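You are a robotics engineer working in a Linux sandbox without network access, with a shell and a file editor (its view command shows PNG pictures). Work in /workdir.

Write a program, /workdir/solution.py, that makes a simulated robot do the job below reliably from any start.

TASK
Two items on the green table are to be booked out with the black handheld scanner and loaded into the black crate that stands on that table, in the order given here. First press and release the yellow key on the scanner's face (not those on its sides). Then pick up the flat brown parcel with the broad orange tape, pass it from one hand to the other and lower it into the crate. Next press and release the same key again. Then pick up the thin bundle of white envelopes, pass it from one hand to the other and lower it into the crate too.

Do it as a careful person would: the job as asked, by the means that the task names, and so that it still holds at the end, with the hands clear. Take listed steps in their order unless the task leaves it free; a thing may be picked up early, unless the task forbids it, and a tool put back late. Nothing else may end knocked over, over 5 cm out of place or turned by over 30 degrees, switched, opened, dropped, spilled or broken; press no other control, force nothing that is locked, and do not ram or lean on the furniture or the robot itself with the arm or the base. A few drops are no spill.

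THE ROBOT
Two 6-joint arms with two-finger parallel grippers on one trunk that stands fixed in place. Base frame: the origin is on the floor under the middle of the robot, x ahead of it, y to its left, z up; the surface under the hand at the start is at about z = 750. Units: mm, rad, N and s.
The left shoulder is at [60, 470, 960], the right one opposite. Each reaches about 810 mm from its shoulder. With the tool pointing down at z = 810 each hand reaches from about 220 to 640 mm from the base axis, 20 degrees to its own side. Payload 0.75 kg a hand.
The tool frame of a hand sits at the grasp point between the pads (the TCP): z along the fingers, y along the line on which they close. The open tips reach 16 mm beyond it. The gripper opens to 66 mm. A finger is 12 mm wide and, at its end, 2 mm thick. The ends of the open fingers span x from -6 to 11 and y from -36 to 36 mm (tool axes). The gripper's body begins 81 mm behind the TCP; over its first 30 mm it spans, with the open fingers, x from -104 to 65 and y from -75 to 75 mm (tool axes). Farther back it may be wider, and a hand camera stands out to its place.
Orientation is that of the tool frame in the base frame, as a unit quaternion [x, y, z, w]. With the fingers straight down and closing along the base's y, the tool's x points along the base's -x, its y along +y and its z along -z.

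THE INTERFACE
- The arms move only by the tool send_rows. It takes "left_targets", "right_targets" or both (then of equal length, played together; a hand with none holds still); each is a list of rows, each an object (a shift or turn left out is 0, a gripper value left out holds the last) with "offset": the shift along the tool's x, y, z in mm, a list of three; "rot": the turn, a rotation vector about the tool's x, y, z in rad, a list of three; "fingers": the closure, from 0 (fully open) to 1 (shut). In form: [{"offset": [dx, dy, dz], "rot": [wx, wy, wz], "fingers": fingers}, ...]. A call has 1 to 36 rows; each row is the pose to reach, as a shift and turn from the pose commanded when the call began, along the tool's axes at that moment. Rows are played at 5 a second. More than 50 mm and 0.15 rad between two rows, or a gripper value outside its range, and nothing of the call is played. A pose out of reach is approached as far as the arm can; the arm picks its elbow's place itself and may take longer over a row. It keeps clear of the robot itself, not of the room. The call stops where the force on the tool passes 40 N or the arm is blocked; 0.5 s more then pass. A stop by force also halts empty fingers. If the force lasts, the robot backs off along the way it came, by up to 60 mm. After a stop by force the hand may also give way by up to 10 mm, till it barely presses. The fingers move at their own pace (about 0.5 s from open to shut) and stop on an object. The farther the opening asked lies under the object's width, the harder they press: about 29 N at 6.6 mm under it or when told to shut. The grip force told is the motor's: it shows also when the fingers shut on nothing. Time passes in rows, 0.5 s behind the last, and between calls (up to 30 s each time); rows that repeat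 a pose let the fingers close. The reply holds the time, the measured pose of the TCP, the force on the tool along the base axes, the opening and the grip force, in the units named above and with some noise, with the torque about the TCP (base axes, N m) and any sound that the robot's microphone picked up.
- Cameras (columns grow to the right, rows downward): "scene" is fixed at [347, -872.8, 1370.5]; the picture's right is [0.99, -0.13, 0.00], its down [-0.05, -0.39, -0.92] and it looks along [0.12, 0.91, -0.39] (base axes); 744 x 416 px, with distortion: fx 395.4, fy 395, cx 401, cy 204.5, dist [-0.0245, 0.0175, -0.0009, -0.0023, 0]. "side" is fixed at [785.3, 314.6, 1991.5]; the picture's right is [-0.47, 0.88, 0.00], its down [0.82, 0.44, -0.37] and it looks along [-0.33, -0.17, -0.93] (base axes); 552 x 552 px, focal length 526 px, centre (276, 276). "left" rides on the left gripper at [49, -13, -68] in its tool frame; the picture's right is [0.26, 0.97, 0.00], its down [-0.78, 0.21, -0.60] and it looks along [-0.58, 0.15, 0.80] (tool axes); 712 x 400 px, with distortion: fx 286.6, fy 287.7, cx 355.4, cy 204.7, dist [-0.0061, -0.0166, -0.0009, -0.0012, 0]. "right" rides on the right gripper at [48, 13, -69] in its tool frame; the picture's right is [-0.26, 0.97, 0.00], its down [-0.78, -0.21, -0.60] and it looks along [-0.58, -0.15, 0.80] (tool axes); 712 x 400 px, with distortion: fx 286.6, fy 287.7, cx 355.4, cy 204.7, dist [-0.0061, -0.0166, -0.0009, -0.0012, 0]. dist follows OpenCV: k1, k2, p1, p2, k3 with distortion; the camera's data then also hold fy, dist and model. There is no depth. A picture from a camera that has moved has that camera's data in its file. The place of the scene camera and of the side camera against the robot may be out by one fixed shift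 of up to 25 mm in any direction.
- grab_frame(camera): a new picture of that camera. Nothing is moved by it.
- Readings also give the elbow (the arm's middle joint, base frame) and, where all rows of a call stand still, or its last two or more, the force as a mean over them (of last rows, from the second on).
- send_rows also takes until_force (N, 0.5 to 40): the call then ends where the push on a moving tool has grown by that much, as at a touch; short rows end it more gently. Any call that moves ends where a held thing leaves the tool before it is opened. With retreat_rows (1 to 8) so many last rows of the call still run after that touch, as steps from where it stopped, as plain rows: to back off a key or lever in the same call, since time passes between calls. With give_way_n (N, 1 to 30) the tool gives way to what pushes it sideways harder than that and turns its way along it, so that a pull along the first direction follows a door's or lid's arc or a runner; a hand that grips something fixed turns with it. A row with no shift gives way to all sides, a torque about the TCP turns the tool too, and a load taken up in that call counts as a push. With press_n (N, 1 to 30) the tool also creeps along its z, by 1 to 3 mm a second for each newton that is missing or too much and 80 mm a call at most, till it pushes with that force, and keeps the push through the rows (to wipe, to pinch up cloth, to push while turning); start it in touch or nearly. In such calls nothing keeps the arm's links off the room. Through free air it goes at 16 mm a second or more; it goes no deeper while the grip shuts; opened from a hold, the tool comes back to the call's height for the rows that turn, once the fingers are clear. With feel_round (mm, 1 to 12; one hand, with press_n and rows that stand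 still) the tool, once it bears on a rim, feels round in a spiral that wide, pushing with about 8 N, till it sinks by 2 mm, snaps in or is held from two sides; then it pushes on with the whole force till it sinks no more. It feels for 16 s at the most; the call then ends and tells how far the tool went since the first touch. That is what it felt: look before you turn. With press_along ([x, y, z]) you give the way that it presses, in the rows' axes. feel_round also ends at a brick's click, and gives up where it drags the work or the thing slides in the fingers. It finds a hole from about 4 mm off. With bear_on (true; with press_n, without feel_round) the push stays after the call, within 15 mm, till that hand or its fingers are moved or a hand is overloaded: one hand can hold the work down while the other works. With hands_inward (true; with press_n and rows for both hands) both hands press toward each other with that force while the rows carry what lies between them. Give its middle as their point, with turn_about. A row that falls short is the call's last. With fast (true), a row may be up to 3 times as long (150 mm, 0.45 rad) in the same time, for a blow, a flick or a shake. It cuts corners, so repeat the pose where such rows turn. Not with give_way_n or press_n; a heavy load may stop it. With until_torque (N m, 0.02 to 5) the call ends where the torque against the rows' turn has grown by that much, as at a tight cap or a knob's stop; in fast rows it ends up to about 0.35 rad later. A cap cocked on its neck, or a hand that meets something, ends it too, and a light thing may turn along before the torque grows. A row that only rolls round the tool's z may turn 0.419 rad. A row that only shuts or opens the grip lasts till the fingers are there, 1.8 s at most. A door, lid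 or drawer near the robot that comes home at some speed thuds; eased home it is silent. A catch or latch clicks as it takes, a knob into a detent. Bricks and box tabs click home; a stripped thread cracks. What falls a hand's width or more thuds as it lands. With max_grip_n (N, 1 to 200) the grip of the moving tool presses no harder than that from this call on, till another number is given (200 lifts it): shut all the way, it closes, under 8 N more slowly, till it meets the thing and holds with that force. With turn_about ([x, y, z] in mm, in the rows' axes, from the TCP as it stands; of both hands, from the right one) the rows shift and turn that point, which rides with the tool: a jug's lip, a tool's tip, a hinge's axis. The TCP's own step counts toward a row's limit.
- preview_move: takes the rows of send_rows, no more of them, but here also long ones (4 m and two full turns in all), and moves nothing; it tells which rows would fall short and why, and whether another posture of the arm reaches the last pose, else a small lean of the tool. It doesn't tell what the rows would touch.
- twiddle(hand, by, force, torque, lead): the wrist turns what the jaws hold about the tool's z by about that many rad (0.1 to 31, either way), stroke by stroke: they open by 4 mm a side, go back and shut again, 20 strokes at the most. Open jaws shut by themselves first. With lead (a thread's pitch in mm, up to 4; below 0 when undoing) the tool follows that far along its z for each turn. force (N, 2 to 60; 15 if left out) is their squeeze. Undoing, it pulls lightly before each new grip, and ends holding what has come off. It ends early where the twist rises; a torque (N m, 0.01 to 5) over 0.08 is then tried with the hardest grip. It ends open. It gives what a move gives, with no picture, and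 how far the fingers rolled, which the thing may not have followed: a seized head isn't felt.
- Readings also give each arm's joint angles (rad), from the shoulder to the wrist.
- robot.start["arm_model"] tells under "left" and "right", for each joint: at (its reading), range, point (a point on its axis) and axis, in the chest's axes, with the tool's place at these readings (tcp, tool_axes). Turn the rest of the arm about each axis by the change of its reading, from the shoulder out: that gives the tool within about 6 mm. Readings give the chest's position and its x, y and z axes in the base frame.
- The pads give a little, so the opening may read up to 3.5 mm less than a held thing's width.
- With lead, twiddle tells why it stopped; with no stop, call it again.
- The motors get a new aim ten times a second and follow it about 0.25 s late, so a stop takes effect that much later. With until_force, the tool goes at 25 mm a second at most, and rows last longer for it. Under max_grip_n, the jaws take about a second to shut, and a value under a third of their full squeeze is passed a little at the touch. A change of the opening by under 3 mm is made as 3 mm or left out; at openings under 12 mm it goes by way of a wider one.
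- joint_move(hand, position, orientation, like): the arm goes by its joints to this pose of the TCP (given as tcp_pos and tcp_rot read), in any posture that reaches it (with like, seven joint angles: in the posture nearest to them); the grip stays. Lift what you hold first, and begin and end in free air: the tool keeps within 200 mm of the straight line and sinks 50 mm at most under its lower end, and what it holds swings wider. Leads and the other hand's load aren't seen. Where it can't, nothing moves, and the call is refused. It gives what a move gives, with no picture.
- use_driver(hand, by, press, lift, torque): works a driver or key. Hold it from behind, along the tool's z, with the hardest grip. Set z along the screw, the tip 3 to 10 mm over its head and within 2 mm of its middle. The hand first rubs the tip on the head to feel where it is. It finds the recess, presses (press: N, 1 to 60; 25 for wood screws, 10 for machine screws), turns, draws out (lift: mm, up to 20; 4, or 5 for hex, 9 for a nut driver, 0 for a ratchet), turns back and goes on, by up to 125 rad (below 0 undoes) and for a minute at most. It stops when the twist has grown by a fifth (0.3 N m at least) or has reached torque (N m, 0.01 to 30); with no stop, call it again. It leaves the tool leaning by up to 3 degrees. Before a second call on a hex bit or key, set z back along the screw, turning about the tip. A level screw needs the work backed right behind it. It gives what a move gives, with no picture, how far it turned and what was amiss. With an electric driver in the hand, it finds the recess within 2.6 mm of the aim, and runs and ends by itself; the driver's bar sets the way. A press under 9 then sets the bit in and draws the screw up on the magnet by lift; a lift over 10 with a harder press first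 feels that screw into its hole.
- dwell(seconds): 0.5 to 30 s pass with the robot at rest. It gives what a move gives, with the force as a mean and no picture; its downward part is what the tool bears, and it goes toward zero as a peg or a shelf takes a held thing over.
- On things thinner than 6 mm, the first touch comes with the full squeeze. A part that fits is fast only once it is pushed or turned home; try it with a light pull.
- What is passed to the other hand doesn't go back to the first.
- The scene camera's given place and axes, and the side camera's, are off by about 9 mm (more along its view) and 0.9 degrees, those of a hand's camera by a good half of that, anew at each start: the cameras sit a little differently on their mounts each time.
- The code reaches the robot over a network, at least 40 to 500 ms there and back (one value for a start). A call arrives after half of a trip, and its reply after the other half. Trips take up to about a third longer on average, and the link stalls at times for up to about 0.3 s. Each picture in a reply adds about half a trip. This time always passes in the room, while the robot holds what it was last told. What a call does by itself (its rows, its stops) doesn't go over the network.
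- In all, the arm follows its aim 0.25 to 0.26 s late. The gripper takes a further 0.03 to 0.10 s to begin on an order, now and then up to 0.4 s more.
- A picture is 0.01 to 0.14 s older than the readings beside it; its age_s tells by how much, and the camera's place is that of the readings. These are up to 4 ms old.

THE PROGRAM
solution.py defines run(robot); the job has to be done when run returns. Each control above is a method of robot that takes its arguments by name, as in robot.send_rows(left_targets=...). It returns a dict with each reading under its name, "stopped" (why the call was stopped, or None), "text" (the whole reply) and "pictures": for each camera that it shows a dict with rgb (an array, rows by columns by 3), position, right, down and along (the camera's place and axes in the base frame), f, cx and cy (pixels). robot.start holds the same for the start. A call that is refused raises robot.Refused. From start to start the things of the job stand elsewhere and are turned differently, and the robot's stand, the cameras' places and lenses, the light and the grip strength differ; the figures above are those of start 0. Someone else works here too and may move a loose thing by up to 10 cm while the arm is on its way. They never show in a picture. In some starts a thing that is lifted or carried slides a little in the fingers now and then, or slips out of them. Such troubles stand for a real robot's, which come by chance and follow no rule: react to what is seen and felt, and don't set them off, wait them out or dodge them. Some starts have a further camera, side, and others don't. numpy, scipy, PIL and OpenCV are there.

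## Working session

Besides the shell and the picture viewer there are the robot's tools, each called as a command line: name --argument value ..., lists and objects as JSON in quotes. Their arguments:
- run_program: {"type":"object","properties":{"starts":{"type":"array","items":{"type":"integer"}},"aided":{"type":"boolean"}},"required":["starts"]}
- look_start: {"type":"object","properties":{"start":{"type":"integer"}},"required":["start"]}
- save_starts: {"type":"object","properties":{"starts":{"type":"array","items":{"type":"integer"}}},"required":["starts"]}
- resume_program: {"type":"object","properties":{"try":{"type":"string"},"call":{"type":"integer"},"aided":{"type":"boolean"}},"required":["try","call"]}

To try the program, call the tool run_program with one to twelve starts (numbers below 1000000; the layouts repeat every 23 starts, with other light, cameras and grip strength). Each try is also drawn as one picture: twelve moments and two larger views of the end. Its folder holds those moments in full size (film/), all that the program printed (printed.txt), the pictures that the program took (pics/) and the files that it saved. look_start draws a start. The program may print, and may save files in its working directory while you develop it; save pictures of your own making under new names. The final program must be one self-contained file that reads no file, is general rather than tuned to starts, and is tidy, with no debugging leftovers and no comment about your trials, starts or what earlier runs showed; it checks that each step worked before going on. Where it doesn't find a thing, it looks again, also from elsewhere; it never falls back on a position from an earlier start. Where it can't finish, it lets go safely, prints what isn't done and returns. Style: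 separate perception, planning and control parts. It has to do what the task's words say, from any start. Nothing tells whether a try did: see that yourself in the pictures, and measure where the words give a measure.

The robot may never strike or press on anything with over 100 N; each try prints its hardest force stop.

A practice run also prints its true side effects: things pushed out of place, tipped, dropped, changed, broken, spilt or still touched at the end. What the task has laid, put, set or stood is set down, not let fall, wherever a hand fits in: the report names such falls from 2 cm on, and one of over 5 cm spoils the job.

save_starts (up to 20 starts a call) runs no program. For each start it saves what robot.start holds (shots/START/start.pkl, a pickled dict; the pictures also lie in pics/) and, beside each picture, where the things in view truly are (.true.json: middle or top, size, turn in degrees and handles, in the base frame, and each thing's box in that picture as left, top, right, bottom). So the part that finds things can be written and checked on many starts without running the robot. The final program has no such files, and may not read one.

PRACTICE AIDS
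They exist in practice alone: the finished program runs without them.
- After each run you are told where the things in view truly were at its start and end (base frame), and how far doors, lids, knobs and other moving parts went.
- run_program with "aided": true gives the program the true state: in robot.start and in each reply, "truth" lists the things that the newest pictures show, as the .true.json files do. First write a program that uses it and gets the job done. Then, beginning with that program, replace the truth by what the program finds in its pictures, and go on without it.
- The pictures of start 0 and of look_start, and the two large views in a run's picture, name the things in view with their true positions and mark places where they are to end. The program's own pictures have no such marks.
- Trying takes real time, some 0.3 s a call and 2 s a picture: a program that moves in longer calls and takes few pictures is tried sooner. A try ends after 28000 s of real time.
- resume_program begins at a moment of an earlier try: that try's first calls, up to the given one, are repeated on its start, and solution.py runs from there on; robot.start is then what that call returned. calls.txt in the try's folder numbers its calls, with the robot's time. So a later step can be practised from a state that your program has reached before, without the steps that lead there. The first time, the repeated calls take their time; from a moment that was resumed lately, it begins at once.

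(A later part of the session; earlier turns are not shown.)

run_program --starts '[0,1,2,3,4,5,7,8]' --aided true

```text
start 0: the program ran to its end; ended at 225 s after 121 calls; force stops 0; side effects: none; picture: runs/016_start0/film.png
truly, at the start (base frame, mm): front scan key middle [460.0, -139.0, 770.0], slid to -0.0 (shut 0.0, open 1.0); orange-taped parcel middle [380.0, -350.0, 890.0], turned -90.0 degrees; upper black crate middle [646.0, 295.0, 901.0], turned -31.0 degrees; bundle of envelopes middle [666.0, -120.0, 848.0], turned 0.0 degrees; small upright parcel middle [380.0, -350.0, 812.0], turned -90.0 degrees; big parcel middle [658.0, -388.0, 988.0], turned -66.0 degrees
truly, at the end (base frame, mm): front scan key middle [460.0, -139.0, 770.0], slid to -0.0 (shut 0.0, open 1.0); orange-taped parcel middle [663.0, 283.0, 772.0], turned -11.0 degrees; upper black crate middle [646.0, 295.0, 901.0], turned -31.0 degrees; bundle of envelopes middle [691.0, 207.0, 790.0], turned 145.0 degrees; small upright parcel middle [380.0, -350.0, 812.0], turned -90.0 degrees
truly, parts that move: front scan key slides from 0 (shut) to 1 (open) mm: -0 at the start, -0 to -0 on the way, -0 at the end; left scan key slides from 0 (shut) to 1 (open) mm: -0 at the start, -0 to -0 on the way, -0 at the end; right scan key slides from 0 (shut) to 1 (open) mm: -0 at the start, -0 to -0 on the way, -0 at the end
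[376.1, 58.3, 1238.5] F=[-9.9, 7.7, 0.2] w=13.4 
[101] 186.1 hand_over.e send_ r p=[340.7, -90.8, 1226.4] F=[10.0, 5.4, 0.5] w=66.1 
[102] 187.6 hand_over.e send_ r p=[340.8, -150.3, 1221.8] F=[13.0, 7.4, 2.4] w=66.1 
[103] 189.1 hand_over.e send_ r p=[341.0, -211.5, 1293.5] F=[-10.2, -0.3, -9.2] w=66.1 
  [104] pic 37 hand_over.e right
  [105] pic 38 hand_over.e left
[106] 193.7 hand_over.e send_ r p=[261.1, -338.9, 1200.3] F=[2.8, 0.3, -7.7] w=66.1 
      PLAN down rest [669.2 238.5 763. ] -32 touch [671.  237.4 923. ] finish [601.1 280.9 866.2] q [ 3.2  7.2  9.   1.7  9.3 12.8]
[107] 198.1 set_down.e send_ l p=[583.7, 297.5, 1202.2] F=[-14.9, 2.8, -8.7] w=13.2 
      moved bundle of en [361.0, -30.0, 1237.0] -> [636.0, 243.0, 1153.0] 141.0 36 [1080.0, 1226.0]
  [108] pic 39 set_down.e left
[109] 200.7 set_down.e send_ l p=[670.8, 235.1, 957.4] F=[-22.7, 9.0, -4.7] w=13.2 
      moved bundle of en [636.0, 244.0, 1153.0] -> [712.0, 196.0, 886.0] 146.0 54 [788.0, 984.0]
  [110] pic 40 set_down.e left
[111] 202.2 set_down.e send_ l p=[669.7, 237.3, 940.2] F=[26.5, -10.5, 0.2] w=13.2 
      moved bundle of en [713.0, 196.0, 886.0] -> [710.0, 199.0, 868.0] 146.0 54 [770.0, 966.0]
[112] 205.1 set_down.e send_ l p=[668.4, 238.3, 928.6] F=[-22.4, 6.5, -4.7] w=13.2 {'stopped': "stopped in row 3 (left hand): the force on the tool changed by as much as was asked; the commanded pose now lies on the row's line, as far along as the tool got"}
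      moved bundle of en [710.0, 199.0, 868.0] -> [708.0, 200.0, 856.0] 145.0 55 [757.0, 955.0]
  [113] pic 41 set_down.e left
[114] 207.0 set_down.e send_ l p=[668.6, 238.3, 931.3] F=[-2.1, -0.2, 1.3] w=66.1 
      moved bundle of en [708.0, 201.0, 856.0] -> [701.0, 203.0, 844.0] 148.0 48 [756.0, 932.0]
[115] 209.9 set_down.e send_ l p=[601.1, 280.1, 883.4] F=[20.8, -7.2, -1.5] w=66.1 
      moved bundle of en [701.0, 203.0, 844.0] -> [691.0, 207.0, 790.0] 145.0 16 [756.0, 824.0]
[116] 211.6 set_down.e send_ l p=[597.4, 282.9, 947.1] F=[2.3, -1.0, -6.5] w=66.1 
[117] 212.9 set_down.e joint l p=[604.7, 284.3, 990.4] F=[0.5, -0.3, -6.2] w=66.1 
[118] 215.6 set_down.e send_ l p=[580.1, 298.1, 1212.9] F=[2.4, -1.4, -4.0] w=66.1 
[119] 217.9 set_down.e send_ l p=[518.5, 377.0, 1170.3] F=[16.0, -0.9, 8.0] w=66.1 
  [120] pic 42 set_down.e left
      FIT search bundle sup 0.72 seen 0.99 [699.6 211.6 752. ] yaw 144 up [-0.3 -0.1] err [  8.6   4.6 -38. ]
[121] 224.7 set_down.e send_ l p=[329.8, 368.2, 1378.9] F=[0.9, 0.6, -11.0] w=66.1

start 1: the program ran to its end; ended at 205 s after 121 calls; force stops 0; side effects: none; picture: runs/016_start1/film.png
truly, at the start (base frame, mm): front scan key middle [410.0, -89.0, 770.0], slid to -0.0 (shut 0.0, open 1.0); orange-taped parcel middle [330.0, -300.0, 890.0], turned -90.0 degrees; upper black crate middle [573.0, 378.0, 901.0], turned -95.0 degrees; bundle of envelopes middle [616.0, -70.0, 848.0], turned 0.0 degrees; big parcel middle [608.0, -338.0, 988.0], turned -66.0 degrees; small upright parcel middle [330.0, -300.0, 812.0], turned -90.0 degrees
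truly, at the end (base frame, mm): front scan key middle [410.0, -89.0, 770.0], slid to -0.0 (shut 0.0, open 1.0); orange-taped parcel middle [570.0, 380.0, 772.0], turned -87.0 degrees; upper black crate middle [573.0, 378.0, 901.0], turned -95.0 degrees; bundle of envelopes middle [563.0, 319.0, 794.0], turned 94.0 degrees; small upright parcel middle [330.0, -300.0, 812.0], turned -90.0 degrees; big parcel middle [608.0, -338.0, 988.0], turned -66.0 degrees
truly, parts that move: front scan key slides from 0 (shut) to 1 (open) mm: -0 at the start, -0 to -0 on the way, -0 at the end; left scan key slides from 0 (shut) to 1 (open) mm: -0 at the start, -0 to -0 on the way, -0 at the end; right scan key slides from 0 (shut) to 1 (open) mm: -0 at the start, -0 to -0 on the way, -0 at the end; scanner power key slides from 0 (shut) to 1 (open) mm: -0 at the start, -0 to -0 on the way, -0 at the end
=[340.5, -89.8, 1223.6] F=[7.2, 6.6, 1.4] w=65.9 
      moved bundle of en [345.0, -8.0, 1212.0] -> [346.0, -9.0, 1209.0] 90.0 3 [1196.0, 1221.0]
[102] 170.4 hand_over.e send_ r p=[341.1, -148.8, 1220.3] F=[13.6, 9.0, 4.7] w=65.9 
[103] 171.8 hand_over.e send_ r p=[341.5, -209.8, 1291.7] F=[-12.6, -2.2, -12.4] w=65.9 
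  [104] pic 37 hand_over.e right
  [105] pic 38 hand_over.e left
[106] 175.8 hand_over.e send_ r p=[260.8, -338.4, 1198.9] F=[1.2, 0.1, -10.1] w=65.9 
      PLAN down rest [563.1 352.1 763. ] -87 touch [563.2 350.  923. ] finish [559.4 425.3 876.6] q [ 0.1  5.3 12.3  6.2 13.8 -0.6]
[107] 179.5 set_down.e send_ l p=[519.9, 361.1, 1184.9] F=[-17.9, -2.4, -13.3] w=13.3 
      moved bundle of en [346.0, -9.0, 1208.0] -> [551.0, 299.0, 1132.0] 118.0 36 [1058.0, 1206.0]
  [108] pic 39 set_down.e left
[109] 181.6 set_down.e send_ l p=[563.3, 351.5, 957.9] F=[-22.0, 1.9, -3.6] w=13.3 
      moved bundle of en [551.0, 299.0, 1132.0] -> [564.0, 303.0, 884.0] 94.0 56 [787.0, 982.0]
  [110] pic 40 set_down.e left
[111] 182.7 set_down.e send_ l p=[562.0, 349.9, 943.6] F=[5.4, 0.8, 5.3] w=13.3 
      moved bundle of en [564.0, 303.0, 884.0] -> [564.0, 302.0, 870.0] 94.0 56 [773.0, 967.0]
[112] 185.7 set_down.e send_ l p=[563.0, 349.0, 913.7] F=[-5.9, 0.3, -1.0] w=14.2 {'stopped': "stopped in row 10 (left hand): the force on the tool changed by as much as was asked; the commanded pose now lies on the row's line, as far along as the tool got"}
      moved bundle of en [564.0, 302.0, 870.0] -> [565.0, 294.0, 846.0] 95.0 49 [756.0, 935.0]
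  [113] pic 41 set_down.e left
[114] 187.8 set_down.e send_ l p=[563.0, 349.2, 913.6] F=[0.8, -0.2, 0.2] w=65.9 
      moved bundle of en [565.0, 294.0, 846.0] -> [564.0, 302.0, 837.0] 95.0 42 [756.0, 917.0]
[115] 190.1 set_down.e send_ l p=[560.6, 426.9, 882.2] F=[4.2, -0.2, 1.4] w=65.9 
      moved bundle of en [564.0, 302.0, 837.0] -> [563.0, 319.0, 794.0] 94.0 0 [787.0, 801.0]
[116] 191.9 set_down.e send_ l p=[560.3, 433.5, 952.5] F=[-1.4, -0.8, -9.0] w=65.9 
[117] 193.0 set_down.e joint l p=[561.0, 424.2, 978.7] F=[25.7, 1.6, 3.5] w=65.9 
[118] 195.2 set_down.e send_ l p=[517.8, 360.1, 1189.5] F=[9.0, -0.2, -0.4] w=65.9 
[119] 199.2 set_down.e send_ l p=[514.2, 386.5, 1135.0] F=[-12.2, 1.2, -7.6] w=65.9 
  [120] pic 42 set_down.e left
      FIT search bundle sup 0.97 seen 0.80 [554.7 315.5 798.1] yaw 93 up [ 0.  -0.5] err [-8.3 -3.5  4.1]
[121] 205.3 set_down.e send_ l p=[332.7, 368.3, 1377.7] F=[2.3, 1.8, -8.9] w=65.9

start 2: the program ran to its end; ended at 237 s after 121 calls; force stops 0; side effects: none; picture: runs/016_start2/film.png
truly, at the start (base frame, mm): front scan key middle [460.0, -189.0, 770.0], slid to -0.0 (shut 0.0, open 1.0); orange-taped parcel middle [380.0, -400.0, 890.0], turned -90.0 degrees; upper black crate middle [520.0, 222.0, 901.0], turned 18.0 degrees; bundle of envelopes middle [666.0, -170.0, 848.0], turned 0.0 degrees; small upright parcel middle [380.0, -400.0, 812.0], turned -90.0 degrees; big parcel middle [658.0, -438.0, 988.0], turned -66.0 degrees
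truly, at the end (base frame, mm): front scan key middle [460.0, -189.0, 770.0], slid to -0.0 (shut 0.0, open 1.0); orange-taped parcel middle [597.0, 235.0, 772.0], turned 20.0 degrees; upper black crate middle [520.0, 222.0, 901.0], turned 18.0 degrees; bundle of envelopes middle [547.0, 218.0, 794.0], turned -160.0 degrees; small upright parcel middle [380.0, -400.0, 812.0], turned -90.0 degrees
truly, parts that move: front scan key slides from 0 (shut) to 1 (open) mm: -0 at the start, -0 to -0 on the way, -0 at the end; left scan key slides from 0 (shut) to 1 (open) mm: -0 at the start, -0 to -0 on the way, -0 at the end; right scan key slides from 0 (shut) to 1 (open) mm: -0 at the start, -0 to -0 on the way, -0 at the end; scanner power key slides from 0 (shut) to 1 (open) mm: -0 at the start, -0 to -0 on the way, -0 at the end
4.0, -15.0, 1227.0] 88.0 4 [1212.0, 1242.0]
[102] 192.7 hand_over.e send_ r p=[341.2, -151.5, 1220.4] F=[12.3, 7.2, 2.5] w=65.5 
[103] 194.2 hand_over.e send_ r p=[341.4, -210.7, 1294.3] F=[-11.4, -0.2, -9.3] w=65.5 
  [104] pic 37 hand_over.e right
  [105] pic 38 hand_over.e left
[106] 198.8 hand_over.e send_ r p=[261.8, -339.6, 1200.0] F=[2.9, 0.9, -6.6] w=65.5 
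      PLAN down rest [550.8 220.9 795.1] 19 touch [552.8 221.6 955.2] finish [469.4 192.4 887.8] q [ 6.4  4.4 12.7 -5.6 11.2 27.1]
[107] 204.6 set_down.e send_ l p=[496.4, 255.2, 1217.4] F=[-12.0, 6.3, -11.9] w=13.3 
      moved bundle of en [344.0, -16.0, 1227.0] -> [554.0, 227.0, 1162.0] 154.0 42 [1078.0, 1246.0]
  [108] pic 39 set_down.e left
[109] 208.3 set_down.e send_ l p=[553.2, 220.1, 996.0] F=[2.1, -0.2, 3.4] w=13.3 
      moved bundle of en [554.0, 228.0, 1162.0] -> [597.0, 233.0, 920.0] -167.0 57 [819.0, 1021.0]
  [110] pic 40 set_down.e left
[111] 209.7 set_down.e send_ l p=[549.9, 220.4, 969.1] F=[3.2, -1.8, 4.7] w=13.3 
      moved bundle of en [597.0, 234.0, 919.0] -> [593.0, 235.0, 892.0] -166.0 57 [791.0, 993.0]
[112] 212.1 set_down.e send_ l p=[550.3, 216.7, 953.2] F=[-7.4, 7.6, -4.5] w=13.8 {'stopped': "stopped in row 6 (left hand): the force on the tool changed by as much as was asked; the commanded pose now lies on the row's line, as far along as the tool got"}
      moved orange-taped [590.0, 230.0, 772.0] -> [597.0, 235.0, 772.0] 20.0 0 [756.0, 787.0]
      moved bundle of en [593.0, 235.0, 892.0] -> [596.0, 237.0, 881.0] -160.0 53 [787.0, 974.0]
  [113] pic 41 set_down.e left
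[114] 213.9 set_down.e send_ l p=[550.3, 215.9, 953.8] F=[1.4, -1.8, -0.6] w=66.0 
      moved bundle of en [596.0, 237.0, 881.0] -> [586.0, 233.0, 873.0] -160.0 46 [787.0, 958.0]
[115] 216.8 set_down.e send_ l p=[469.7, 188.5, 900.5] F=[13.1, -12.3, -1.6] w=66.0 
      moved bundle of en [586.0, 233.0, 873.0] -> [547.0, 218.0, 794.0] -160.0 0 [787.0, 801.0]
[116] 218.7 set_down.e send_ l p=[462.0, 184.3, 965.4] F=[0.4, 0.6, -7.6] w=66.0 
[117] 220.0 set_down.e joint l p=[469.4, 186.4, 983.2] F=[0.5, -1.8, -4.8] w=66.0 
[118] 223.5 set_down.e send_ l p=[492.7, 254.5, 1228.3] F=[0.4, -2.0, -4.7] w=66.0 
[119] 226.9 set_down.e send_ l p=[325.3, 253.4, 1346.8] F=[2.1, 0.0, -9.4] w=66.0 
  [120] pic 42 set_down.e left
      FIT search bundle sup 1.00 seen 0.99 [552.8 242.7 798.9] yaw -159 up [0.7 0.2] err [ 5.8 24.7  4.9]
[121] 236.6 set_down.e send_ l p=[332.6, 369.4, 1378.0] F=[6.2, -2.9, 16.5] w=66.0

start 3: the program ran to its end; ended at 235 s after 121 calls; force stops 0; side effects: none; picture: runs/016_start3/film.png
truly, at the start (base frame, mm): front scan key middle [460.0, -189.0, 770.0], slid to -0.0 (shut 0.0, open 1.0); orange-taped parcel middle [380.0, -400.0, 890.0], turned -90.0 degrees; upper black crate middle [657.0, 271.0, 901.0], turned 149.0 degrees; bundle of envelopes middle [666.0, -170.0, 848.0], turned 0.0 degrees; small upright parcel middle [380.0, -400.0, 812.0], turned -90.0 degrees; big parcel middle [658.0, -438.0, 988.0], turned -66.0 degrees
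truly, at the end (base frame, mm): front scan key middle [460.0, -189.0, 770.0], slid to -0.0 (shut 0.0, open 1.0); orange-taped parcel middle [645.0, 220.0, 772.0], turned -23.0 degrees; upper black crate middle [657.0, 271.0, 901.0], turned 149.0 degrees; bundle of envelopes middle [619.0, 231.0, 794.0], turned 148.0 degrees; small upright parcel middle [380.0, -400.0, 812.0], turned -90.0 degrees
truly, parts that move: front scan key slides from 0 (shut) to 1 (open) mm: -0 at the start, -0 to -0 on the way, -0 at the end; left scan key slides from 0 (shut) to 1 (open) mm: -0 at the start, -0 to -0 on the way, -0 at the end; right scan key slides from 0 (shut) to 1 (open) mm: -0 at the start, -0 to -0 on the way, -0 at the end
43.7, 87.8, 1223.7] F=[-7.6, 5.9, -0.6] w=13.3 
[101] 195.2 hand_over.e send_ r p=[340.5, -90.3, 1234.2] F=[4.5, 1.5, -3.3] w=65.9 
[102] 196.7 hand_over.e send_ r p=[340.2, -149.2, 1229.7] F=[12.8, 7.7, 3.1] w=65.9 
[103] 198.3 hand_over.e send_ r p=[341.3, -210.1, 1301.4] F=[-11.5, -2.1, -9.9] w=65.9 
  [104] pic 37 hand_over.e right
  [105] pic 38 hand_over.e left
[106] 203.1 hand_over.e send_ r p=[261.0, -339.4, 1200.9] F=[2.4, 0.0, -7.6] w=65.9 
      PLAN down rest [632.7 236.5 817. ] -34 touch [634.4 235.3 977.1] finish [566.1 281.1 920.2] q [ 3.4  5.6 10.1  1.7  9.9 12.7]
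[107] 208.2 set_down.e send_ l p=[583.8, 260.2, 1203.0] F=[-16.1, 2.8, -8.6] w=13.3 
      moved bundle of en [334.0, 5.0, 1222.0] -> [628.0, 210.0, 1153.0] 138.0 34 [1084.0, 1222.0]
  [108] pic 39 set_down.e left
[109] 210.6 set_down.e send_ l p=[637.0, 235.5, 1011.3] F=[-20.4, 8.4, -7.6] w=13.3 
      moved bundle of en [629.0, 210.0, 1153.0] -> [667.0, 208.0, 941.0] 146.0 59 [840.0, 1042.0]
  [110] pic 40 set_down.e left
[111] 212.2 set_down.e send_ l p=[635.2, 235.1, 990.7] F=[25.8, -8.1, 1.2] w=13.3 
      moved bundle of en [667.0, 208.0, 941.0] -> [665.0, 207.0, 920.0] 146.0 59 [820.0, 1021.0]
[112] 216.2 set_down.e send_ l p=[632.6, 234.9, 960.0] F=[-17.6, 6.0, -4.6] w=13.3 {'stopped': "stopped in row 8 (left hand): the force on the tool changed by as much as was asked; the commanded pose now lies on the row's line, as far along as the tool got"}
      moved bundle of en [665.0, 207.0, 920.0] -> [662.0, 207.0, 889.0] 145.0 60 [788.0, 991.0]
  [113] pic 41 set_down.e left
[114] 218.0 set_down.e send_ l p=[632.7, 234.4, 963.9] F=[-19.0, 7.7, -3.3] w=65.9 
      moved bundle of en [662.0, 206.0, 890.0] -> [651.0, 211.0, 881.0] 147.0 53 [787.0, 974.0]
[115] 220.8 set_down.e send_ l p=[566.5, 282.0, 935.1] F=[18.4, -6.4, -1.2] w=65.9 
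      moved bundle of en [651.0, 211.0, 881.0] -> [619.0, 231.0, 794.0] 148.0 0 [787.0, 801.0]
[116] 222.6 set_down.e send_ l p=[563.6, 284.5, 1001.0] F=[1.6, -0.3, -7.7] w=65.9 
[117] 224.0 set_down.e joint l p=[572.9, 273.6, 1038.1] F=[2.5, -1.6, -5.2] w=65.9 
[118] 226.3 set_down.e send_ l p=[581.2, 258.7, 1213.8] F=[15.2, -4.0, 6.0] w=65.9 
[119] 228.8 set_down.e send_ l p=[495.6, 304.4, 1158.4] F=[6.4, -2.8, -3.4] w=65.9 
  [120] pic 42 set_down.e left
      FIT search bundle sup 1.00 seen 0.99 [634.9 217.9 813.5] yaw 146 up [-0.6  0.2] err [ 15.9 -13.1  19.5]
[121] 234.8 set_down.e send_ l p=[332.1, 369.3, 1379.2] F=[3.8, 1.3, -1.3] w=65.9

start 4: the program ran to its end; ended at 256 s after 120 calls; force stops 0; side effects: none; picture: runs/016_start4/film.png
truly, at the start (base frame, mm): front scan key middle [410.0, -189.0, 770.0], slid to -0.0 (shut 0.0, open 1.0); orange-taped parcel middle [330.0, -400.0, 890.0], turned -90.0 degrees; upper black crate middle [592.0, 268.0, 901.0], turned -16.0 degrees; bundle of envelopes middle [616.0, -170.0, 848.0], turned 0.0 degrees; big parcel middle [608.0, -438.0, 988.0], turned -66.0 degrees; small upright parcel middle [330.0, -400.0, 812.0], turned -90.0 degrees; square parcel middle [596.0, -424.0, 839.0], turned -60.0 degrees
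truly, at the end (base frame, mm): front scan key middle [410.0, -189.0, 770.0], slid to -0.0 (shut 0.0, open 1.0); orange-taped parcel middle [652.0, 247.0, 772.0], turned -16.0 degrees; upper black crate middle [592.0, 268.0, 901.0], turned -16.0 degrees; bundle of envelopes middle [605.0, 243.0, 794.0], turned 172.0 degrees; small upright parcel middle [330.0, -400.0, 812.0], turned -90.0 degrees; big parcel middle [608.0, -438.0, 988.0], turned -66.0 degrees
truly, parts that move: front scan key slides from 0 (shut) to 1 (open) mm: -0 at the start, -0 to -0 on the way, -0 at the end; left scan key slides from 0 (shut) to 1 (open) mm: -0 at the start, -0 to -0 on the way, -0 at the end; right scan key slides from 0 (shut) to 1 (open) mm: -0 at the start, -0 to -0 on the way, -0 at the end; scanner power key slides from 0 (shut) to 1 (open) mm: -0 at the start, -0 to -0 on the way, -0 at the end
1.1] d [-0.5 -0.1  5.4] err [  3.4 -16.5  16. ]
[99] 208.2 hand_over.e send_ l p=[342.7, 70.8, 1235.2] F=[-11.1, 9.5, -7.1] w=65.7 
[100] 209.7 hand_over.e send_ l p=[343.0, 70.1, 1235.3] F=[-8.0, 7.3, 0.2] w=13.2 
      moved bundle of en [335.0, -1.0, 1227.0] -> [335.0, -2.0, 1229.0] 89.0 2 [1220.0, 1237.0]
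[101] 211.4 hand_over.e send_ r p=[339.8, -90.2, 1234.2] F=[6.6, 4.6, -0.8] w=66.0 
[102] 213.2 hand_over.e send_ r p=[340.6, -149.3, 1230.0] F=[12.5, 8.1, 3.9] w=66.0 
[103] 214.9 hand_over.e send_ r p=[341.0, -211.4, 1301.6] F=[-11.0, -1.6, -11.0] w=66.0 
  [104] pic 37 hand_over.e right
  [105] pic 38 hand_over.e left
[106] 220.3 hand_over.e send_ r p=[260.8, -339.7, 1199.4] F=[1.4, -0.6, -8.4] w=66.0 
      PLAN down rest [611.7 248.9 799.8] -6 touch [613.7 248.7 959.8] finish [525.8 258.1 892.4] q [ 4.4  4.7 12.1 -2.5  8.9 20.1]
[107] 226.0 set_down.e send_ l p=[540.9, 273.2, 1218.4] F=[-15.7, 4.2, -12.3] w=13.2 
      moved bundle of en [336.0, -3.0, 1229.0] -> [585.0, 245.0, 1181.0] 150.0 36 [1107.0, 1255.0]
  [108] pic 39 set_down.e left
[109] 229.3 set_down.e send_ l p=[611.9, 247.8, 994.1] F=[-15.0, 6.7, -3.2] w=13.2 
      moved bundle of en [586.0, 245.0, 1181.0] -> [649.0, 239.0, 944.0] 174.0 54 [848.0, 1041.0]
  [110] pic 40 set_down.e left
[111] 231.4 set_down.e send_ l p=[611.2, 247.8, 972.9] F=[3.1, -1.6, 5.8] w=13.2 
      moved bundle of en [649.0, 239.0, 943.0] -> [648.0, 239.0, 922.0] 174.0 54 [825.0, 1019.0]
[112] 234.8 set_down.e send_ l p=[612.9, 247.6, 931.1] F=[3.6, -2.0, 10.0] w=13.2 
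      moved bundle of en [648.0, 239.0, 922.0] -> [650.0, 237.0, 882.0] 172.0 53 [787.0, 976.0]
  [113] pic 41 set_down.e left
[114] 237.1 set_down.e send_ l p=[611.6, 248.5, 922.6] F=[2.3, -1.2, 4.4] w=65.7 
      moved bundle of en [650.0, 237.0, 882.0] -> [640.0, 239.0, 868.0] 171.0 42 [787.0, 949.0]
[115] 240.2 set_down.e send_ l p=[520.6, 258.0, 884.0] F=[11.2, -4.8, -5.5] w=65.7 
      moved bundle of en [640.0, 239.0, 868.0] -> [605.0, 243.0, 794.0] 172.0 0 [787.0, 801.0]
[116] 242.8 set_down.e send_ l p=[515.6, 258.7, 948.9] F=[-0.5, 0.4, -9.2] w=65.7 
[117] 245.9 set_down.e send_ l p=[541.2, 274.4, 1218.3] F=[0.2, -0.9, -8.3] w=65.7 
[118] 248.3 set_down.e send_ l p=[444.8, 325.1, 1146.8] F=[14.9, -2.7, 6.9] w=65.7 
  [119] pic 42 set_down.e left
      FIT search bundle sup 1.00 seen 0.99 [600.7 231.1 798.1] yaw 173 up [2.6 0.9] err [ -4.3 -11.9   4.1]
[120] 255.4 set_down.e send_ l p=[337.0, 372.5, 1373.4] F=[2.1, -0.4, -9.8] w=65.7

start 5: the program ran to its end; ended at 239 s after 121 calls; force stops 0; side effects: none; picture: runs/016_start5/film.png
truly, at the start (base frame, mm): front scan key middle [410.0, -189.0, 770.0], slid to -0.0 (shut 0.0, open 1.0); orange-taped parcel middle [330.0, -400.0, 890.0], turned -90.0 degrees; upper black crate middle [631.0, 147.0, 901.0], turned 0.0 degrees; bundle of envelopes middle [616.0, -170.0, 848.0], turned 0.0 degrees; big parcel middle [608.0, -438.0, 988.0], turned -66.0 degrees; small upright parcel middle [330.0, -400.0, 812.0], turned -90.0 degrees; square parcel middle [596.0, -424.0, 839.0], turned -60.0 degrees
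truly, at the end (base frame, mm): front scan key middle [410.0, -189.0, 770.0], slid to -0.0 (shut 0.0, open 1.0); orange-taped parcel middle [628.0, 147.0, 772.0], turned -27.0 degrees; upper black crate middle [631.0, 147.0, 901.0], turned 0.0 degrees; bundle of envelopes middle [600.0, 165.0, 794.0], turned 167.0 degrees; small upright parcel middle [330.0, -400.0, 812.0], turned -90.0 degrees; big parcel middle [608.0, -438.0, 988.0], turned -66.0 degrees
truly, parts that move: front scan key slides from 0 (shut) to 1 (open) mm: -0 at the start, -0 to -0 on the way, -0 at the end; left scan key slides from 0 (shut) to 1 (open) mm: -0 at the start, -0 to -0 on the way, -0 at the end; right scan key slides from 0 (shut) to 1 (open) mm: -0 at the start, -0 to -0 on the way, -0 at the end
3, 1.8] w=66.0 
      moved bundle of en [344.0, -14.0, 1237.0] -> [345.0, -14.0, 1235.0] 92.0 3 [1225.0, 1246.0]
[102] 198.1 hand_over.e send_ r p=[341.2, -150.0, 1228.4] F=[12.1, 7.9, 3.3] w=66.0 
[103] 199.7 hand_over.e send_ r p=[341.4, -209.8, 1299.4] F=[-10.8, -1.3, -9.4] w=66.0 
  [104] pic 37 hand_over.e right
  [105] pic 38 hand_over.e left
[106] 204.3 hand_over.e send_ r p=[260.4, -339.9, 1200.8] F=[0.9, -0.1, -7.4] w=66.0 
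      PLAN down rest [581.4 157.3 811.2] -20 touch [583.4 156.6 971.3] finish [527.7 176.4 945.3] q [  5.8   5.1  11.   -1.7   9.4 -12.7]
[107] 210.6 set_down.e send_ l p=[503.0, 223.7, 1215.7] F=[-11.4, 7.4, -9.3] w=13.0 
      moved bundle of en [345.0, -15.0, 1234.0] -> [564.0, 213.0, 1152.0] 170.0 135 [1066.0, 1238.0]
  [108] pic 39 set_down.e left
[109] 213.3 set_down.e send_ l p=[585.9, 155.6, 1006.6] F=[-10.8, 7.3, -1.4] w=13.0 
      moved bundle of en [564.0, 213.0, 1152.0] -> [640.0, 151.0, 927.0] 174.0 124 [826.0, 1029.0]
  [110] pic 40 set_down.e left
[111] 214.8 set_down.e send_ l p=[583.3, 156.4, 989.9] F=[17.0, -10.5, 3.0] w=13.0 
      moved bundle of en [640.0, 151.0, 927.0] -> [637.0, 152.0, 910.0] 174.0 124 [808.0, 1012.0]
[112] 218.0 set_down.e send_ l p=[581.3, 157.0, 971.1] F=[-14.3, 8.2, -5.0] w=13.0 {'stopped': "stopped in row 5 (left hand): the force on the tool changed by as much as was asked; the commanded pose now lies on the row's line, as far along as the tool got"}
      moved bundle of en [637.0, 152.0, 910.0] -> [633.0, 153.0, 890.0] 174.0 122 [787.0, 993.0]
  [113] pic 41 set_down.e left
[114] 219.9 set_down.e send_ l p=[580.9, 157.6, 972.5] F=[-12.2, 7.8, -2.3] w=66.0 
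      moved bundle of en [633.0, 153.0, 890.0] -> [626.0, 157.0, 878.0] 170.0 130 [787.0, 969.0]
[115] 222.1 set_down.e send_ l p=[529.0, 176.7, 960.0] F=[-20.2, 12.1, -5.4] w=66.0 
      moved bundle of en [626.0, 157.0, 878.0] -> [600.0, 165.0, 794.0] 167.0 180 [787.0, 801.0]
[116] 224.0 set_down.e send_ l p=[526.2, 178.2, 1032.7] F=[-5.3, 4.8, -7.8] w=66.0 
[117] 225.3 set_down.e joint l p=[528.7, 183.4, 1054.6] F=[25.7, -16.4, 9.6] w=66.0 
[118] 227.7 set_down.e send_ l p=[500.0, 224.9, 1219.9] F=[15.8, -9.9, 11.9] w=66.0 
[119] 229.8 set_down.e send_ l p=[467.9, 190.5, 1139.6] F=[-12.6, 13.9, -11.5] w=66.0 
  [120] pic 42 set_down.e left
      FIT search bundle sup 0.85 seen 0.99 [601.6 170.4 797.5] yaw -14 up [ 0.4 -0.3] err [1.6 5.4 3.5]
[121] 238.8 set_down.e send_ l p=[331.4, 368.4, 1378.9] F=[4.0, -3.6, -0.7] w=66.0

start 7: the program ran to its end; ended at 252 s after 121 calls; force stops 0; side effects: none; picture: runs/016_start7/film.png
truly, at the start (base frame, mm): front scan key middle [410.0, -189.0, 770.0], slid to -0.0 (shut 0.0, open 1.0); orange-taped parcel middle [330.0, -400.0, 890.0], turned -90.0 degrees; upper black crate middle [504.0, 282.0, 901.0], turned 7.0 degrees; bundle of envelopes middle [616.0, -170.0, 848.0], turned 0.0 degrees; big parcel middle [608.0, -438.0, 988.0], turned -66.0 degrees; small upright parcel middle [330.0, -400.0, 812.0], turned -90.0 degrees; square parcel middle [596.0, -424.0, 839.0], turned -60.0 degrees
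truly, at the end (base frame, mm): front scan key middle [410.0, -189.0, 770.0], slid to -0.0 (shut 0.0, open 1.0); orange-taped parcel middle [580.0, 249.0, 772.0], turned -2.0 degrees; upper black crate middle [504.0, 282.0, 901.0], turned 7.0 degrees; bundle of envelopes middle [421.0, 292.0, 784.0], turned 8.0 degrees; small upright parcel middle [330.0, -400.0, 812.0], turned -90.0 degrees; big parcel middle [608.0, -438.0, 988.0], turned -66.0 degrees
truly, parts that move: front scan key slides from 0 (shut) to 1 (open) mm: -0 at the start, -0 to -0 on the way, -0 at the end; left scan key slides from 0 (shut) to 1 (open) mm: -0 at the start, -0 to -0 on the way, -0 at the end; right scan key slides from 0 (shut) to 1 (open) mm: -0 at the start, -0 to -0 on the way, -0 at the end
.4, -89.9, 1232.2] F=[6.1, 6.5, -0.5] w=66.0 
      moved bundle of en [346.0, -5.0, 1234.0] -> [347.0, -6.0, 1230.0] 88.0 3 [1217.0, 1243.0]
[102] 210.7 hand_over.e send_ r p=[341.4, -149.0, 1226.4] F=[12.7, 8.5, 4.1] w=66.0 
[103] 212.3 hand_over.e send_ r p=[341.0, -211.1, 1299.3] F=[-10.2, -1.9, -9.3] w=66.0 
  [104] pic 37 hand_over.e right
  [105] pic 38 hand_over.e left
[106] 217.5 hand_over.e send_ r p=[261.1, -339.4, 1199.2] F=[2.1, 0.1, -7.3] w=66.0 
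      PLAN down rest [440.7 290.5 763. ] -175 touch [438.7 290.3 923. ] finish [520.6 298.  866.2] q [  3.3   6.2  10.7   2.6  20.  -11.1]
[107] 222.1 set_down.e send_ l p=[393.5, 345.2, 1242.3] F=[-0.1, -1.1, -11.0] w=13.0 
      moved bundle of en [347.0, -7.0, 1230.0] -> [401.0, 314.0, 1183.0] 105.0 69 [1064.0, 1301.0]
  [108] pic 39 set_down.e left
[109] 226.1 set_down.e send_ l p=[437.4, 291.4, 961.0] F=[2.0, -0.3, 2.7] w=13.0 
      moved bundle of en [401.0, 315.0, 1182.0] -> [397.0, 290.0, 905.0] 4.0 54 [807.0, 1002.0]
  [110] pic 40 set_down.e left
[111] 228.0 set_down.e send_ l p=[437.7, 291.1, 940.5] F=[5.3, -1.8, 5.7] w=13.0 
      moved bundle of en [397.0, 290.0, 904.0] -> [398.0, 290.0, 884.0] 3.0 54 [787.0, 982.0]
[112] 231.6 set_down.e send_ l p=[435.5, 291.2, 899.4] F=[-6.3, 2.0, -0.5] w=13.8 {'stopped': "stopped in row 11 (left hand): the force on the tool changed by as much as was asked; the commanded pose now lies on the row's line, as far along as the tool got"}
      moved bundle of en [398.0, 290.0, 884.0] -> [393.0, 287.0, 846.0] 8.0 50 [756.0, 936.0]
  [113] pic 41 set_down.e left
[114] 233.8 set_down.e send_ l p=[434.7, 291.5, 900.7] F=[-12.9, 4.3, -1.0] w=66.0 
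      moved bundle of en [393.0, 287.0, 846.0] -> [399.0, 289.0, 837.0] 8.0 42 [756.0, 918.0]
[115] 236.7 set_down.e send_ l p=[519.1, 300.2, 871.3] F=[-24.3, 6.8, 0.2] w=66.0 
      moved bundle of en [399.0, 289.0, 837.0] -> [421.0, 292.0, 784.0] 8.0 10 [756.0, 812.0]
[116] 238.8 set_down.e send_ l p=[526.2, 299.6, 934.5] F=[-30.4, 9.4, -5.9] w=66.0 
[117] 240.2 set_down.e joint l p=[524.7, 302.9, 960.5] F=[32.8, -9.2, 5.3] w=66.0 
[118] 243.8 set_down.e send_ l p=[388.9, 344.4, 1247.4] F=[14.4, -2.0, 11.8] w=66.0 
[119] 246.4 set_down.e send_ l p=[427.5, 307.1, 1130.7] F=[3.4, 0.6, 8.7] w=66.0 
  [120] pic 42 set_down.e left
      FIT search bundle sup 0.91 seen 0.99 [425.5 290.4 778.9] yaw 4 up [-1.9  0.6] err [ 4.5 -1.6 -5.1]
[121] 251.8 set_down.e send_ l p=[332.3, 370.3, 1380.3] F=[-1.6, -1.9, -10.0] w=66.0

start 8: the program ran to its end; ended at 232 s after 121 calls; force stops 0; side effects: none; picture: runs/016_start8/film.png
truly, at the start (base frame, mm): front scan key middle [410.0, -139.0, 770.0], slid to -0.0 (shut 0.0, open 1.0); orange-taped parcel middle [330.0, -350.0, 890.0], turned -90.0 degrees; upper black crate middle [578.0, 312.0, 901.0], turned -90.0 degrees; bundle of envelopes middle [616.0, -120.0, 848.0], turned 0.0 degrees; big parcel middle [608.0, -388.0, 988.0], turned -66.0 degrees; small upright parcel middle [330.0, -350.0, 812.0], turned -90.0 degrees; square parcel middle [596.0, -374.0, 839.0], turned -60.0 degrees
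truly, at the end (base frame, mm): front scan key middle [410.0, -139.0, 770.0], slid to -0.0 (shut 0.0, open 1.0); orange-taped parcel middle [568.0, 316.0, 772.0], turned -94.0 degrees; upper black crate middle [578.0, 312.0, 901.0], turned -90.0 degrees; bundle of envelopes middle [548.0, 231.0, 794.0], turned 86.0 degrees; small upright parcel middle [330.0, -350.0, 812.0], turned -90.0 degrees; big parcel middle [608.0, -388.0, 988.0], turned -66.0 degrees
truly, parts that move: front scan key slides from 0 (shut) to 1 (open) mm: -0 at the start, -0 to -0 on the way, -0 at the end; left scan key slides from 0 (shut) to 1 (open) mm: -0 at the start, -0 to -0 on the way, -0 at the end; right scan key slides from 0 (shut) to 1 (open) mm: -0 at the start, -0 to -0 on the way, -0 at the end
, 1234.0] -> [354.0, -24.0, 1242.0] 88.0 4 [1225.0, 1258.0]
[101] 191.9 hand_over.e send_ r p=[339.1, -91.5, 1229.9] F=[0.6, -0.2, 0.3] w=65.9 
[102] 193.5 hand_over.e send_ r p=[339.3, -151.8, 1225.8] F=[13.0, 7.8, 3.2] w=65.9 
[103] 195.2 hand_over.e send_ r p=[340.0, -212.6, 1296.6] F=[-10.7, -1.3, -10.8] w=65.9 
  [104] pic 37 hand_over.e right
  [105] pic 38 hand_over.e left
[106] 200.0 hand_over.e send_ r p=[260.2, -339.7, 1200.4] F=[1.2, 0.1, -6.6] w=65.9 
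      PLAN down rest [552.  262.7 763. ] -92 touch [552.  260.6 923. ] finish [554.8 336.  876.6] q [ 1.9  5.6 11.8  6.2 13.4  0.2]
[107] 203.8 set_down.e send_ l p=[527.0, 293.0, 1164.0] F=[-17.4, -0.2, -10.2] w=13.0 
      moved bundle of en [355.0, -24.0, 1243.0] -> [546.0, 244.0, 1108.0] 110.0 42 [1026.0, 1189.0]
  [108] pic 39 set_down.e left
[109] 206.2 set_down.e send_ l p=[549.8, 259.6, 960.5] F=[-18.7, 4.7, -2.9] w=13.0 
      moved bundle of en [546.0, 244.0, 1107.0] -> [548.0, 225.0, 893.0] 85.0 61 [791.0, 995.0]
  [110] pic 40 set_down.e left
[111] 207.7 set_down.e send_ l p=[549.7, 258.1, 937.8] F=[3.0, 0.3, 5.2] w=13.0 
      moved bundle of en [548.0, 225.0, 892.0] -> [546.0, 224.0, 871.0] 84.0 61 [769.0, 973.0]
[112] 210.3 set_down.e send_ l p=[551.2, 258.1, 918.3] F=[-9.1, 0.1, -3.9] w=13.4 {'stopped': "stopped in row 8 (left hand): the force on the tool changed by as much as was asked; the commanded pose now lies on the row's line, as far along as the tool got"}
      moved bundle of en [546.0, 224.0, 871.0] -> [547.0, 219.0, 854.0] 85.0 57 [756.0, 951.0]
  [113] pic 41 set_down.e left
[114] 212.4 set_down.e send_ l p=[550.2, 258.5, 918.3] F=[-10.3, 1.6, -2.4] w=65.9 
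      moved bundle of en [547.0, 219.0, 854.0] -> [547.0, 228.0, 844.0] 85.0 48 [756.0, 932.0]
[115] 215.0 set_down.e send_ l p=[555.8, 333.0, 886.7] F=[2.5, -0.4, 5.6] w=65.9 
      moved bundle of en [547.0, 228.0, 844.0] -> [548.0, 231.0, 794.0] 86.0 0 [787.0, 801.0]
[116] 217.1 set_down.e send_ l p=[557.3, 341.6, 952.9] F=[1.4, -1.0, -9.1] w=65.9 
[117] 218.5 set_down.e joint l p=[556.8, 334.5, 975.7] F=[23.3, -3.7, 2.6] w=65.9 
[118] 220.8 set_down.e send_ l p=[525.2, 292.9, 1168.1] F=[15.8, -0.9, 5.3] w=65.9 
[119] 225.1 set_down.e send_ l p=[521.0, 439.0, 1189.0] F=[12.8, 1.6, 2.8] w=65.9 
  [120] pic 42 set_down.e left
      FIT search bundle sup 0.97 seen 0.99 [559.  198.  819.4] yaw 86 up [-0.5  3.4] err [ 11.  -33.   25.4]
[121] 232.0 set_down.e send_ l p=[331.8, 369.2, 1379.1] F=[4.2, 1.7, -4.6] w=65.9
```

```bash
cd /workdir/dev; wc -l src/*.py devlog.py; cat src/f_task.py
```

```text
  113 src/a_geometry.py
  105 src/b_kinematics.py
  203 src/c1_fitting.py
  128 src/c2_things.py
   35 src/c3_crate.py
  304 src/d_planning.py
  134 src/e_control.py
  160 src/f_task.py
   80 devlog.py
 1262 total


# ======================================================================================
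# The job
# ======================================================================================

HANDOVER = np.array([340.0, 0.0, 1230.0])
PARKED = np.array([0.15, -0.35, 1.0, 0.3, 1.6, 0.5])
FINGERTIPS = np.array([3.5, 0.0, TIP])
LOOKOUTS = [((300, -170, 1160), 0.0), ((250, -340, 1160), 0.0), ((230, -90, 1150), 0.3), ((420, -300, 1160), 0.0)]
CRATE_LOOKOUTS = {"left": np.array([[0.29, -0.38, 0.91, 0.31, 1.6, 1.97], [0.05, -0.49, 1.13, -0.22, 1.78, -1.8]]),
                  "right": np.array([[1.01, -0.23, 1.01, 0.08, 1.65, -0.48], [0.61, -0.05, 1.19, -0.11, 1.1, -1.66]])}


class Job:
    def __init__(self, robot):
        self.rig = Rig(robot)
        self.left, self.right = self.rig.left, self.rig.right
        self.crate = self.scanner = None
        self.contents = []

    def find(self, thing):
        for place, azimuth in LOOKOUTS:
            self.right.transit(inverse("right", np.array(place, float), hanging_hand(azimuth)))
            fit = search(self.right.look(), thing, WORK_ZONE)
            if fit and fit.support > 0.72 and fit.seen > 0.7:
                return fit
        raise Trouble(f"{thing.name} cannot be found")

    def track(self, arm, thing, prior, shift, tilt, least=0.55):
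        fit = fit_near(arm.look(), thing.outline, prior, [shift] * 3 + [tilt] * 3, tries=3)
        if fit.support < least or fit.seen < 0.4:
            raise Missed(f"{thing.name} is not where it was")
        return fit

    def find_crate(self, arm):
        crates = []
        for q in CRATE_LOOKOUTS[arm.side][:1]:
            arm.transit(q)
            fit = search_crate(arm.look())
            crates.append((fit.merit(), stood_on_table(fit, arm.pose[0])))
        return max(crates, key=lambda crate: crate[0])[1]

    def press_key(self):
        arm = self.right
        scanner = self.find(SCANNER)
        lookout = arm.pose
        axes = hanging_hand((azimuth_of(scanner.axes[:, 0]) % np.pi) - np.pi / 2)

        def over_key(high, back=0.0):
            key = scanner.levelled(arm.pose[0] + arm.pose[1] @ FINGERTIPS)
            return key - axes @ (FINGERTIPS + [-back, 0, high]), axes

        arm.go(over_key(150, 30))
        scanner = self.track(arm, SCANNER, scanner, 14, 0.05)
        arm.go(over_key(70, 20), fingers=1)
        scanner = self.track(arm, SCANNER, scanner, 7, 0.04)
        arm.go(over_key(32), step=10)
        scanner = self.track(arm, SCANNER, scanner, 3, 0.03)
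        down = straight_path(arm.side, arm.q, *over_key(18), 4.0)
        down += straight_path(arm.side, down[-1], *over_key(-14), 1.5)
        up = straight_path(arm.side, down[-1], *over_key(40), 20.0)
        arm.follow(down + up, until_force=9, retreat_rows=len(up))
        arm.swing(arm.q)
        arm.look()
        self.scanner = Box(scanner.centre + scanner.axes @ [59, 0, -10.5], scanner.axes, SCANNER.size)
        arm.go(over_key(150, 30), step=40, fingers=0)
        arm.go(lookout, step=40)

    def pick_up(self, thing):
        arm = self.right
        item = self.find(thing)
        pinch, overhead = plan_pick(arm.q, thing, item, [TABLE, self.scanner] + crate_walls(self.crate))
        arm.transit(overhead)
        arm.go(pinch.near())
        pinch.item = self.track(arm, thing, pinch.item, 14, 0.06, 0.55)
        arm.go(pinch.lined_up(65), step=20)
        pinch.item = self.track(arm, thing, pinch.item, 4, 0.02, 0.2)
        arm.go(pinch.lined_up(0), step=12)
        arm.set_fingers(1)
        self.expect_held(arm, thing)
        arm.go(pinch.lifted(), step=12)
        arm.look()
        self.expect_held(arm, thing)
        arm.go(pinch.carried())
        self.expect_held(arm, thing)

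    def expect_held(self, arm, thing):
        if not -6 < arm.width - thing.size[2] < 15:
            arm.look()
            raise Missed(f"the {arm.side} hand does not hold {thing.name}")

    def hand_over(self, thing):
        giver, taker = self.right, self.left
        reach = thing.size[0] / 2 - thing.depth
        offer = inverse("right", HANDOVER - [0, reach, 0], flat_hand(np.pi / 2, 0.0))
        giver.transit(offer, load_balls(thing.size, thing.depth))
        giver.look()
        self.expect_held(giver, thing)
        tcp, axes = giver.pose
        item = Box(tcp + reach * axes[:, 2], axes[:, [2, 0, 1]], thing.size)
        pinch = Pinch(thing, item, -np.pi / 2, -1.0)
        taker.transit(inverse("left", *pinch.pose(100, 110, 0.35)))
        pinch.item = self.track(taker, thing, pinch.item, 16, 0.09, 0.5)
        taker.go(pinch.pose(80, 55, 0.15))
        pinch.item = self.track(taker, thing, pinch.item, 6, 0.03, 0.4)
        taker.go(pinch.lined_up(65), step=20)
        pinch.item = self.track(taker, thing, pinch.item, 3, 0.015, 0.2)
        taker.go(pinch.lined_up(0), step=12)
        taker.set_fingers(1)
        self.expect_held(taker, thing)
        giver.set_fingers(0)
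        tcp, axes = giver.pose
        giver.go((tcp - 60 * axes[:, 2], axes), step=15)
        giver.go((tcp - 120 * axes[:, 2] + 70 * UP, flat_hand(np.pi / 2, 0.25)))
        giver.look()
        taker.look()
        self.expect_held(taker, thing)
        giver.transit(inverse("right", np.array([260, -340, 1200.0]), hanging_hand()))

    def set_down(self, thing):
        arm = self.left
        plan = plan_set_down(arm.q, self.crate, thing.size, thing.depth, self.contents, [])
        arm.travel(plan.route[:3])
        arm.look()
        self.expect_held(arm, thing)
        arm.travel(plan.route[2:])
        arm.look()
        tcp, axes = plan.touch
        arm.line(tcp + 25 * UP, axes, step=8)
        arm.line(tcp - 25 * UP, axes, step=4, until_force=9)
        arm.look()
        arm.set_fingers(0)
        arm.line(*plan.finish, step=10)
        arm.line(*plan.clear, step=10)
        out, _ = plan_route("left", [arm.q, plan.route[3], plan.route[2]], crate_walls(self.crate))
        arm.travel(out)
        arm.transit(plan_look_into(self.crate, plan.resting.centre, arm.q))
        fit = search(arm.look(), thing, Box(self.crate.centre - 120 * UP, self.crate.axes, self.crate.size * [1.2, 1.2, 0.3]))
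        self.contents.append(Box(fit.centre, fit.axes, thing.size) if fit and fit.support > 0.7 else plan.resting)
        arm.transit(PARKED)

    def do(self):
        self.crate = self.find_crate(self.left)
        self.left.transit(PARKED)
        for thing in (PARCEL, BUNDLE):
            self.press_key()
            self.pick_up(thing)
            self.hand_over(thing)
            self.set_down(thing)


def run(robot):
    try:
        Job(robot).do()
    except Trouble as trouble:
        for c in ("scene", "side", "left", "right"):
            if c in robot.start["pictures"]:
                robot.grab_frame(camera=c)
        print("Not done:", trouble)
```

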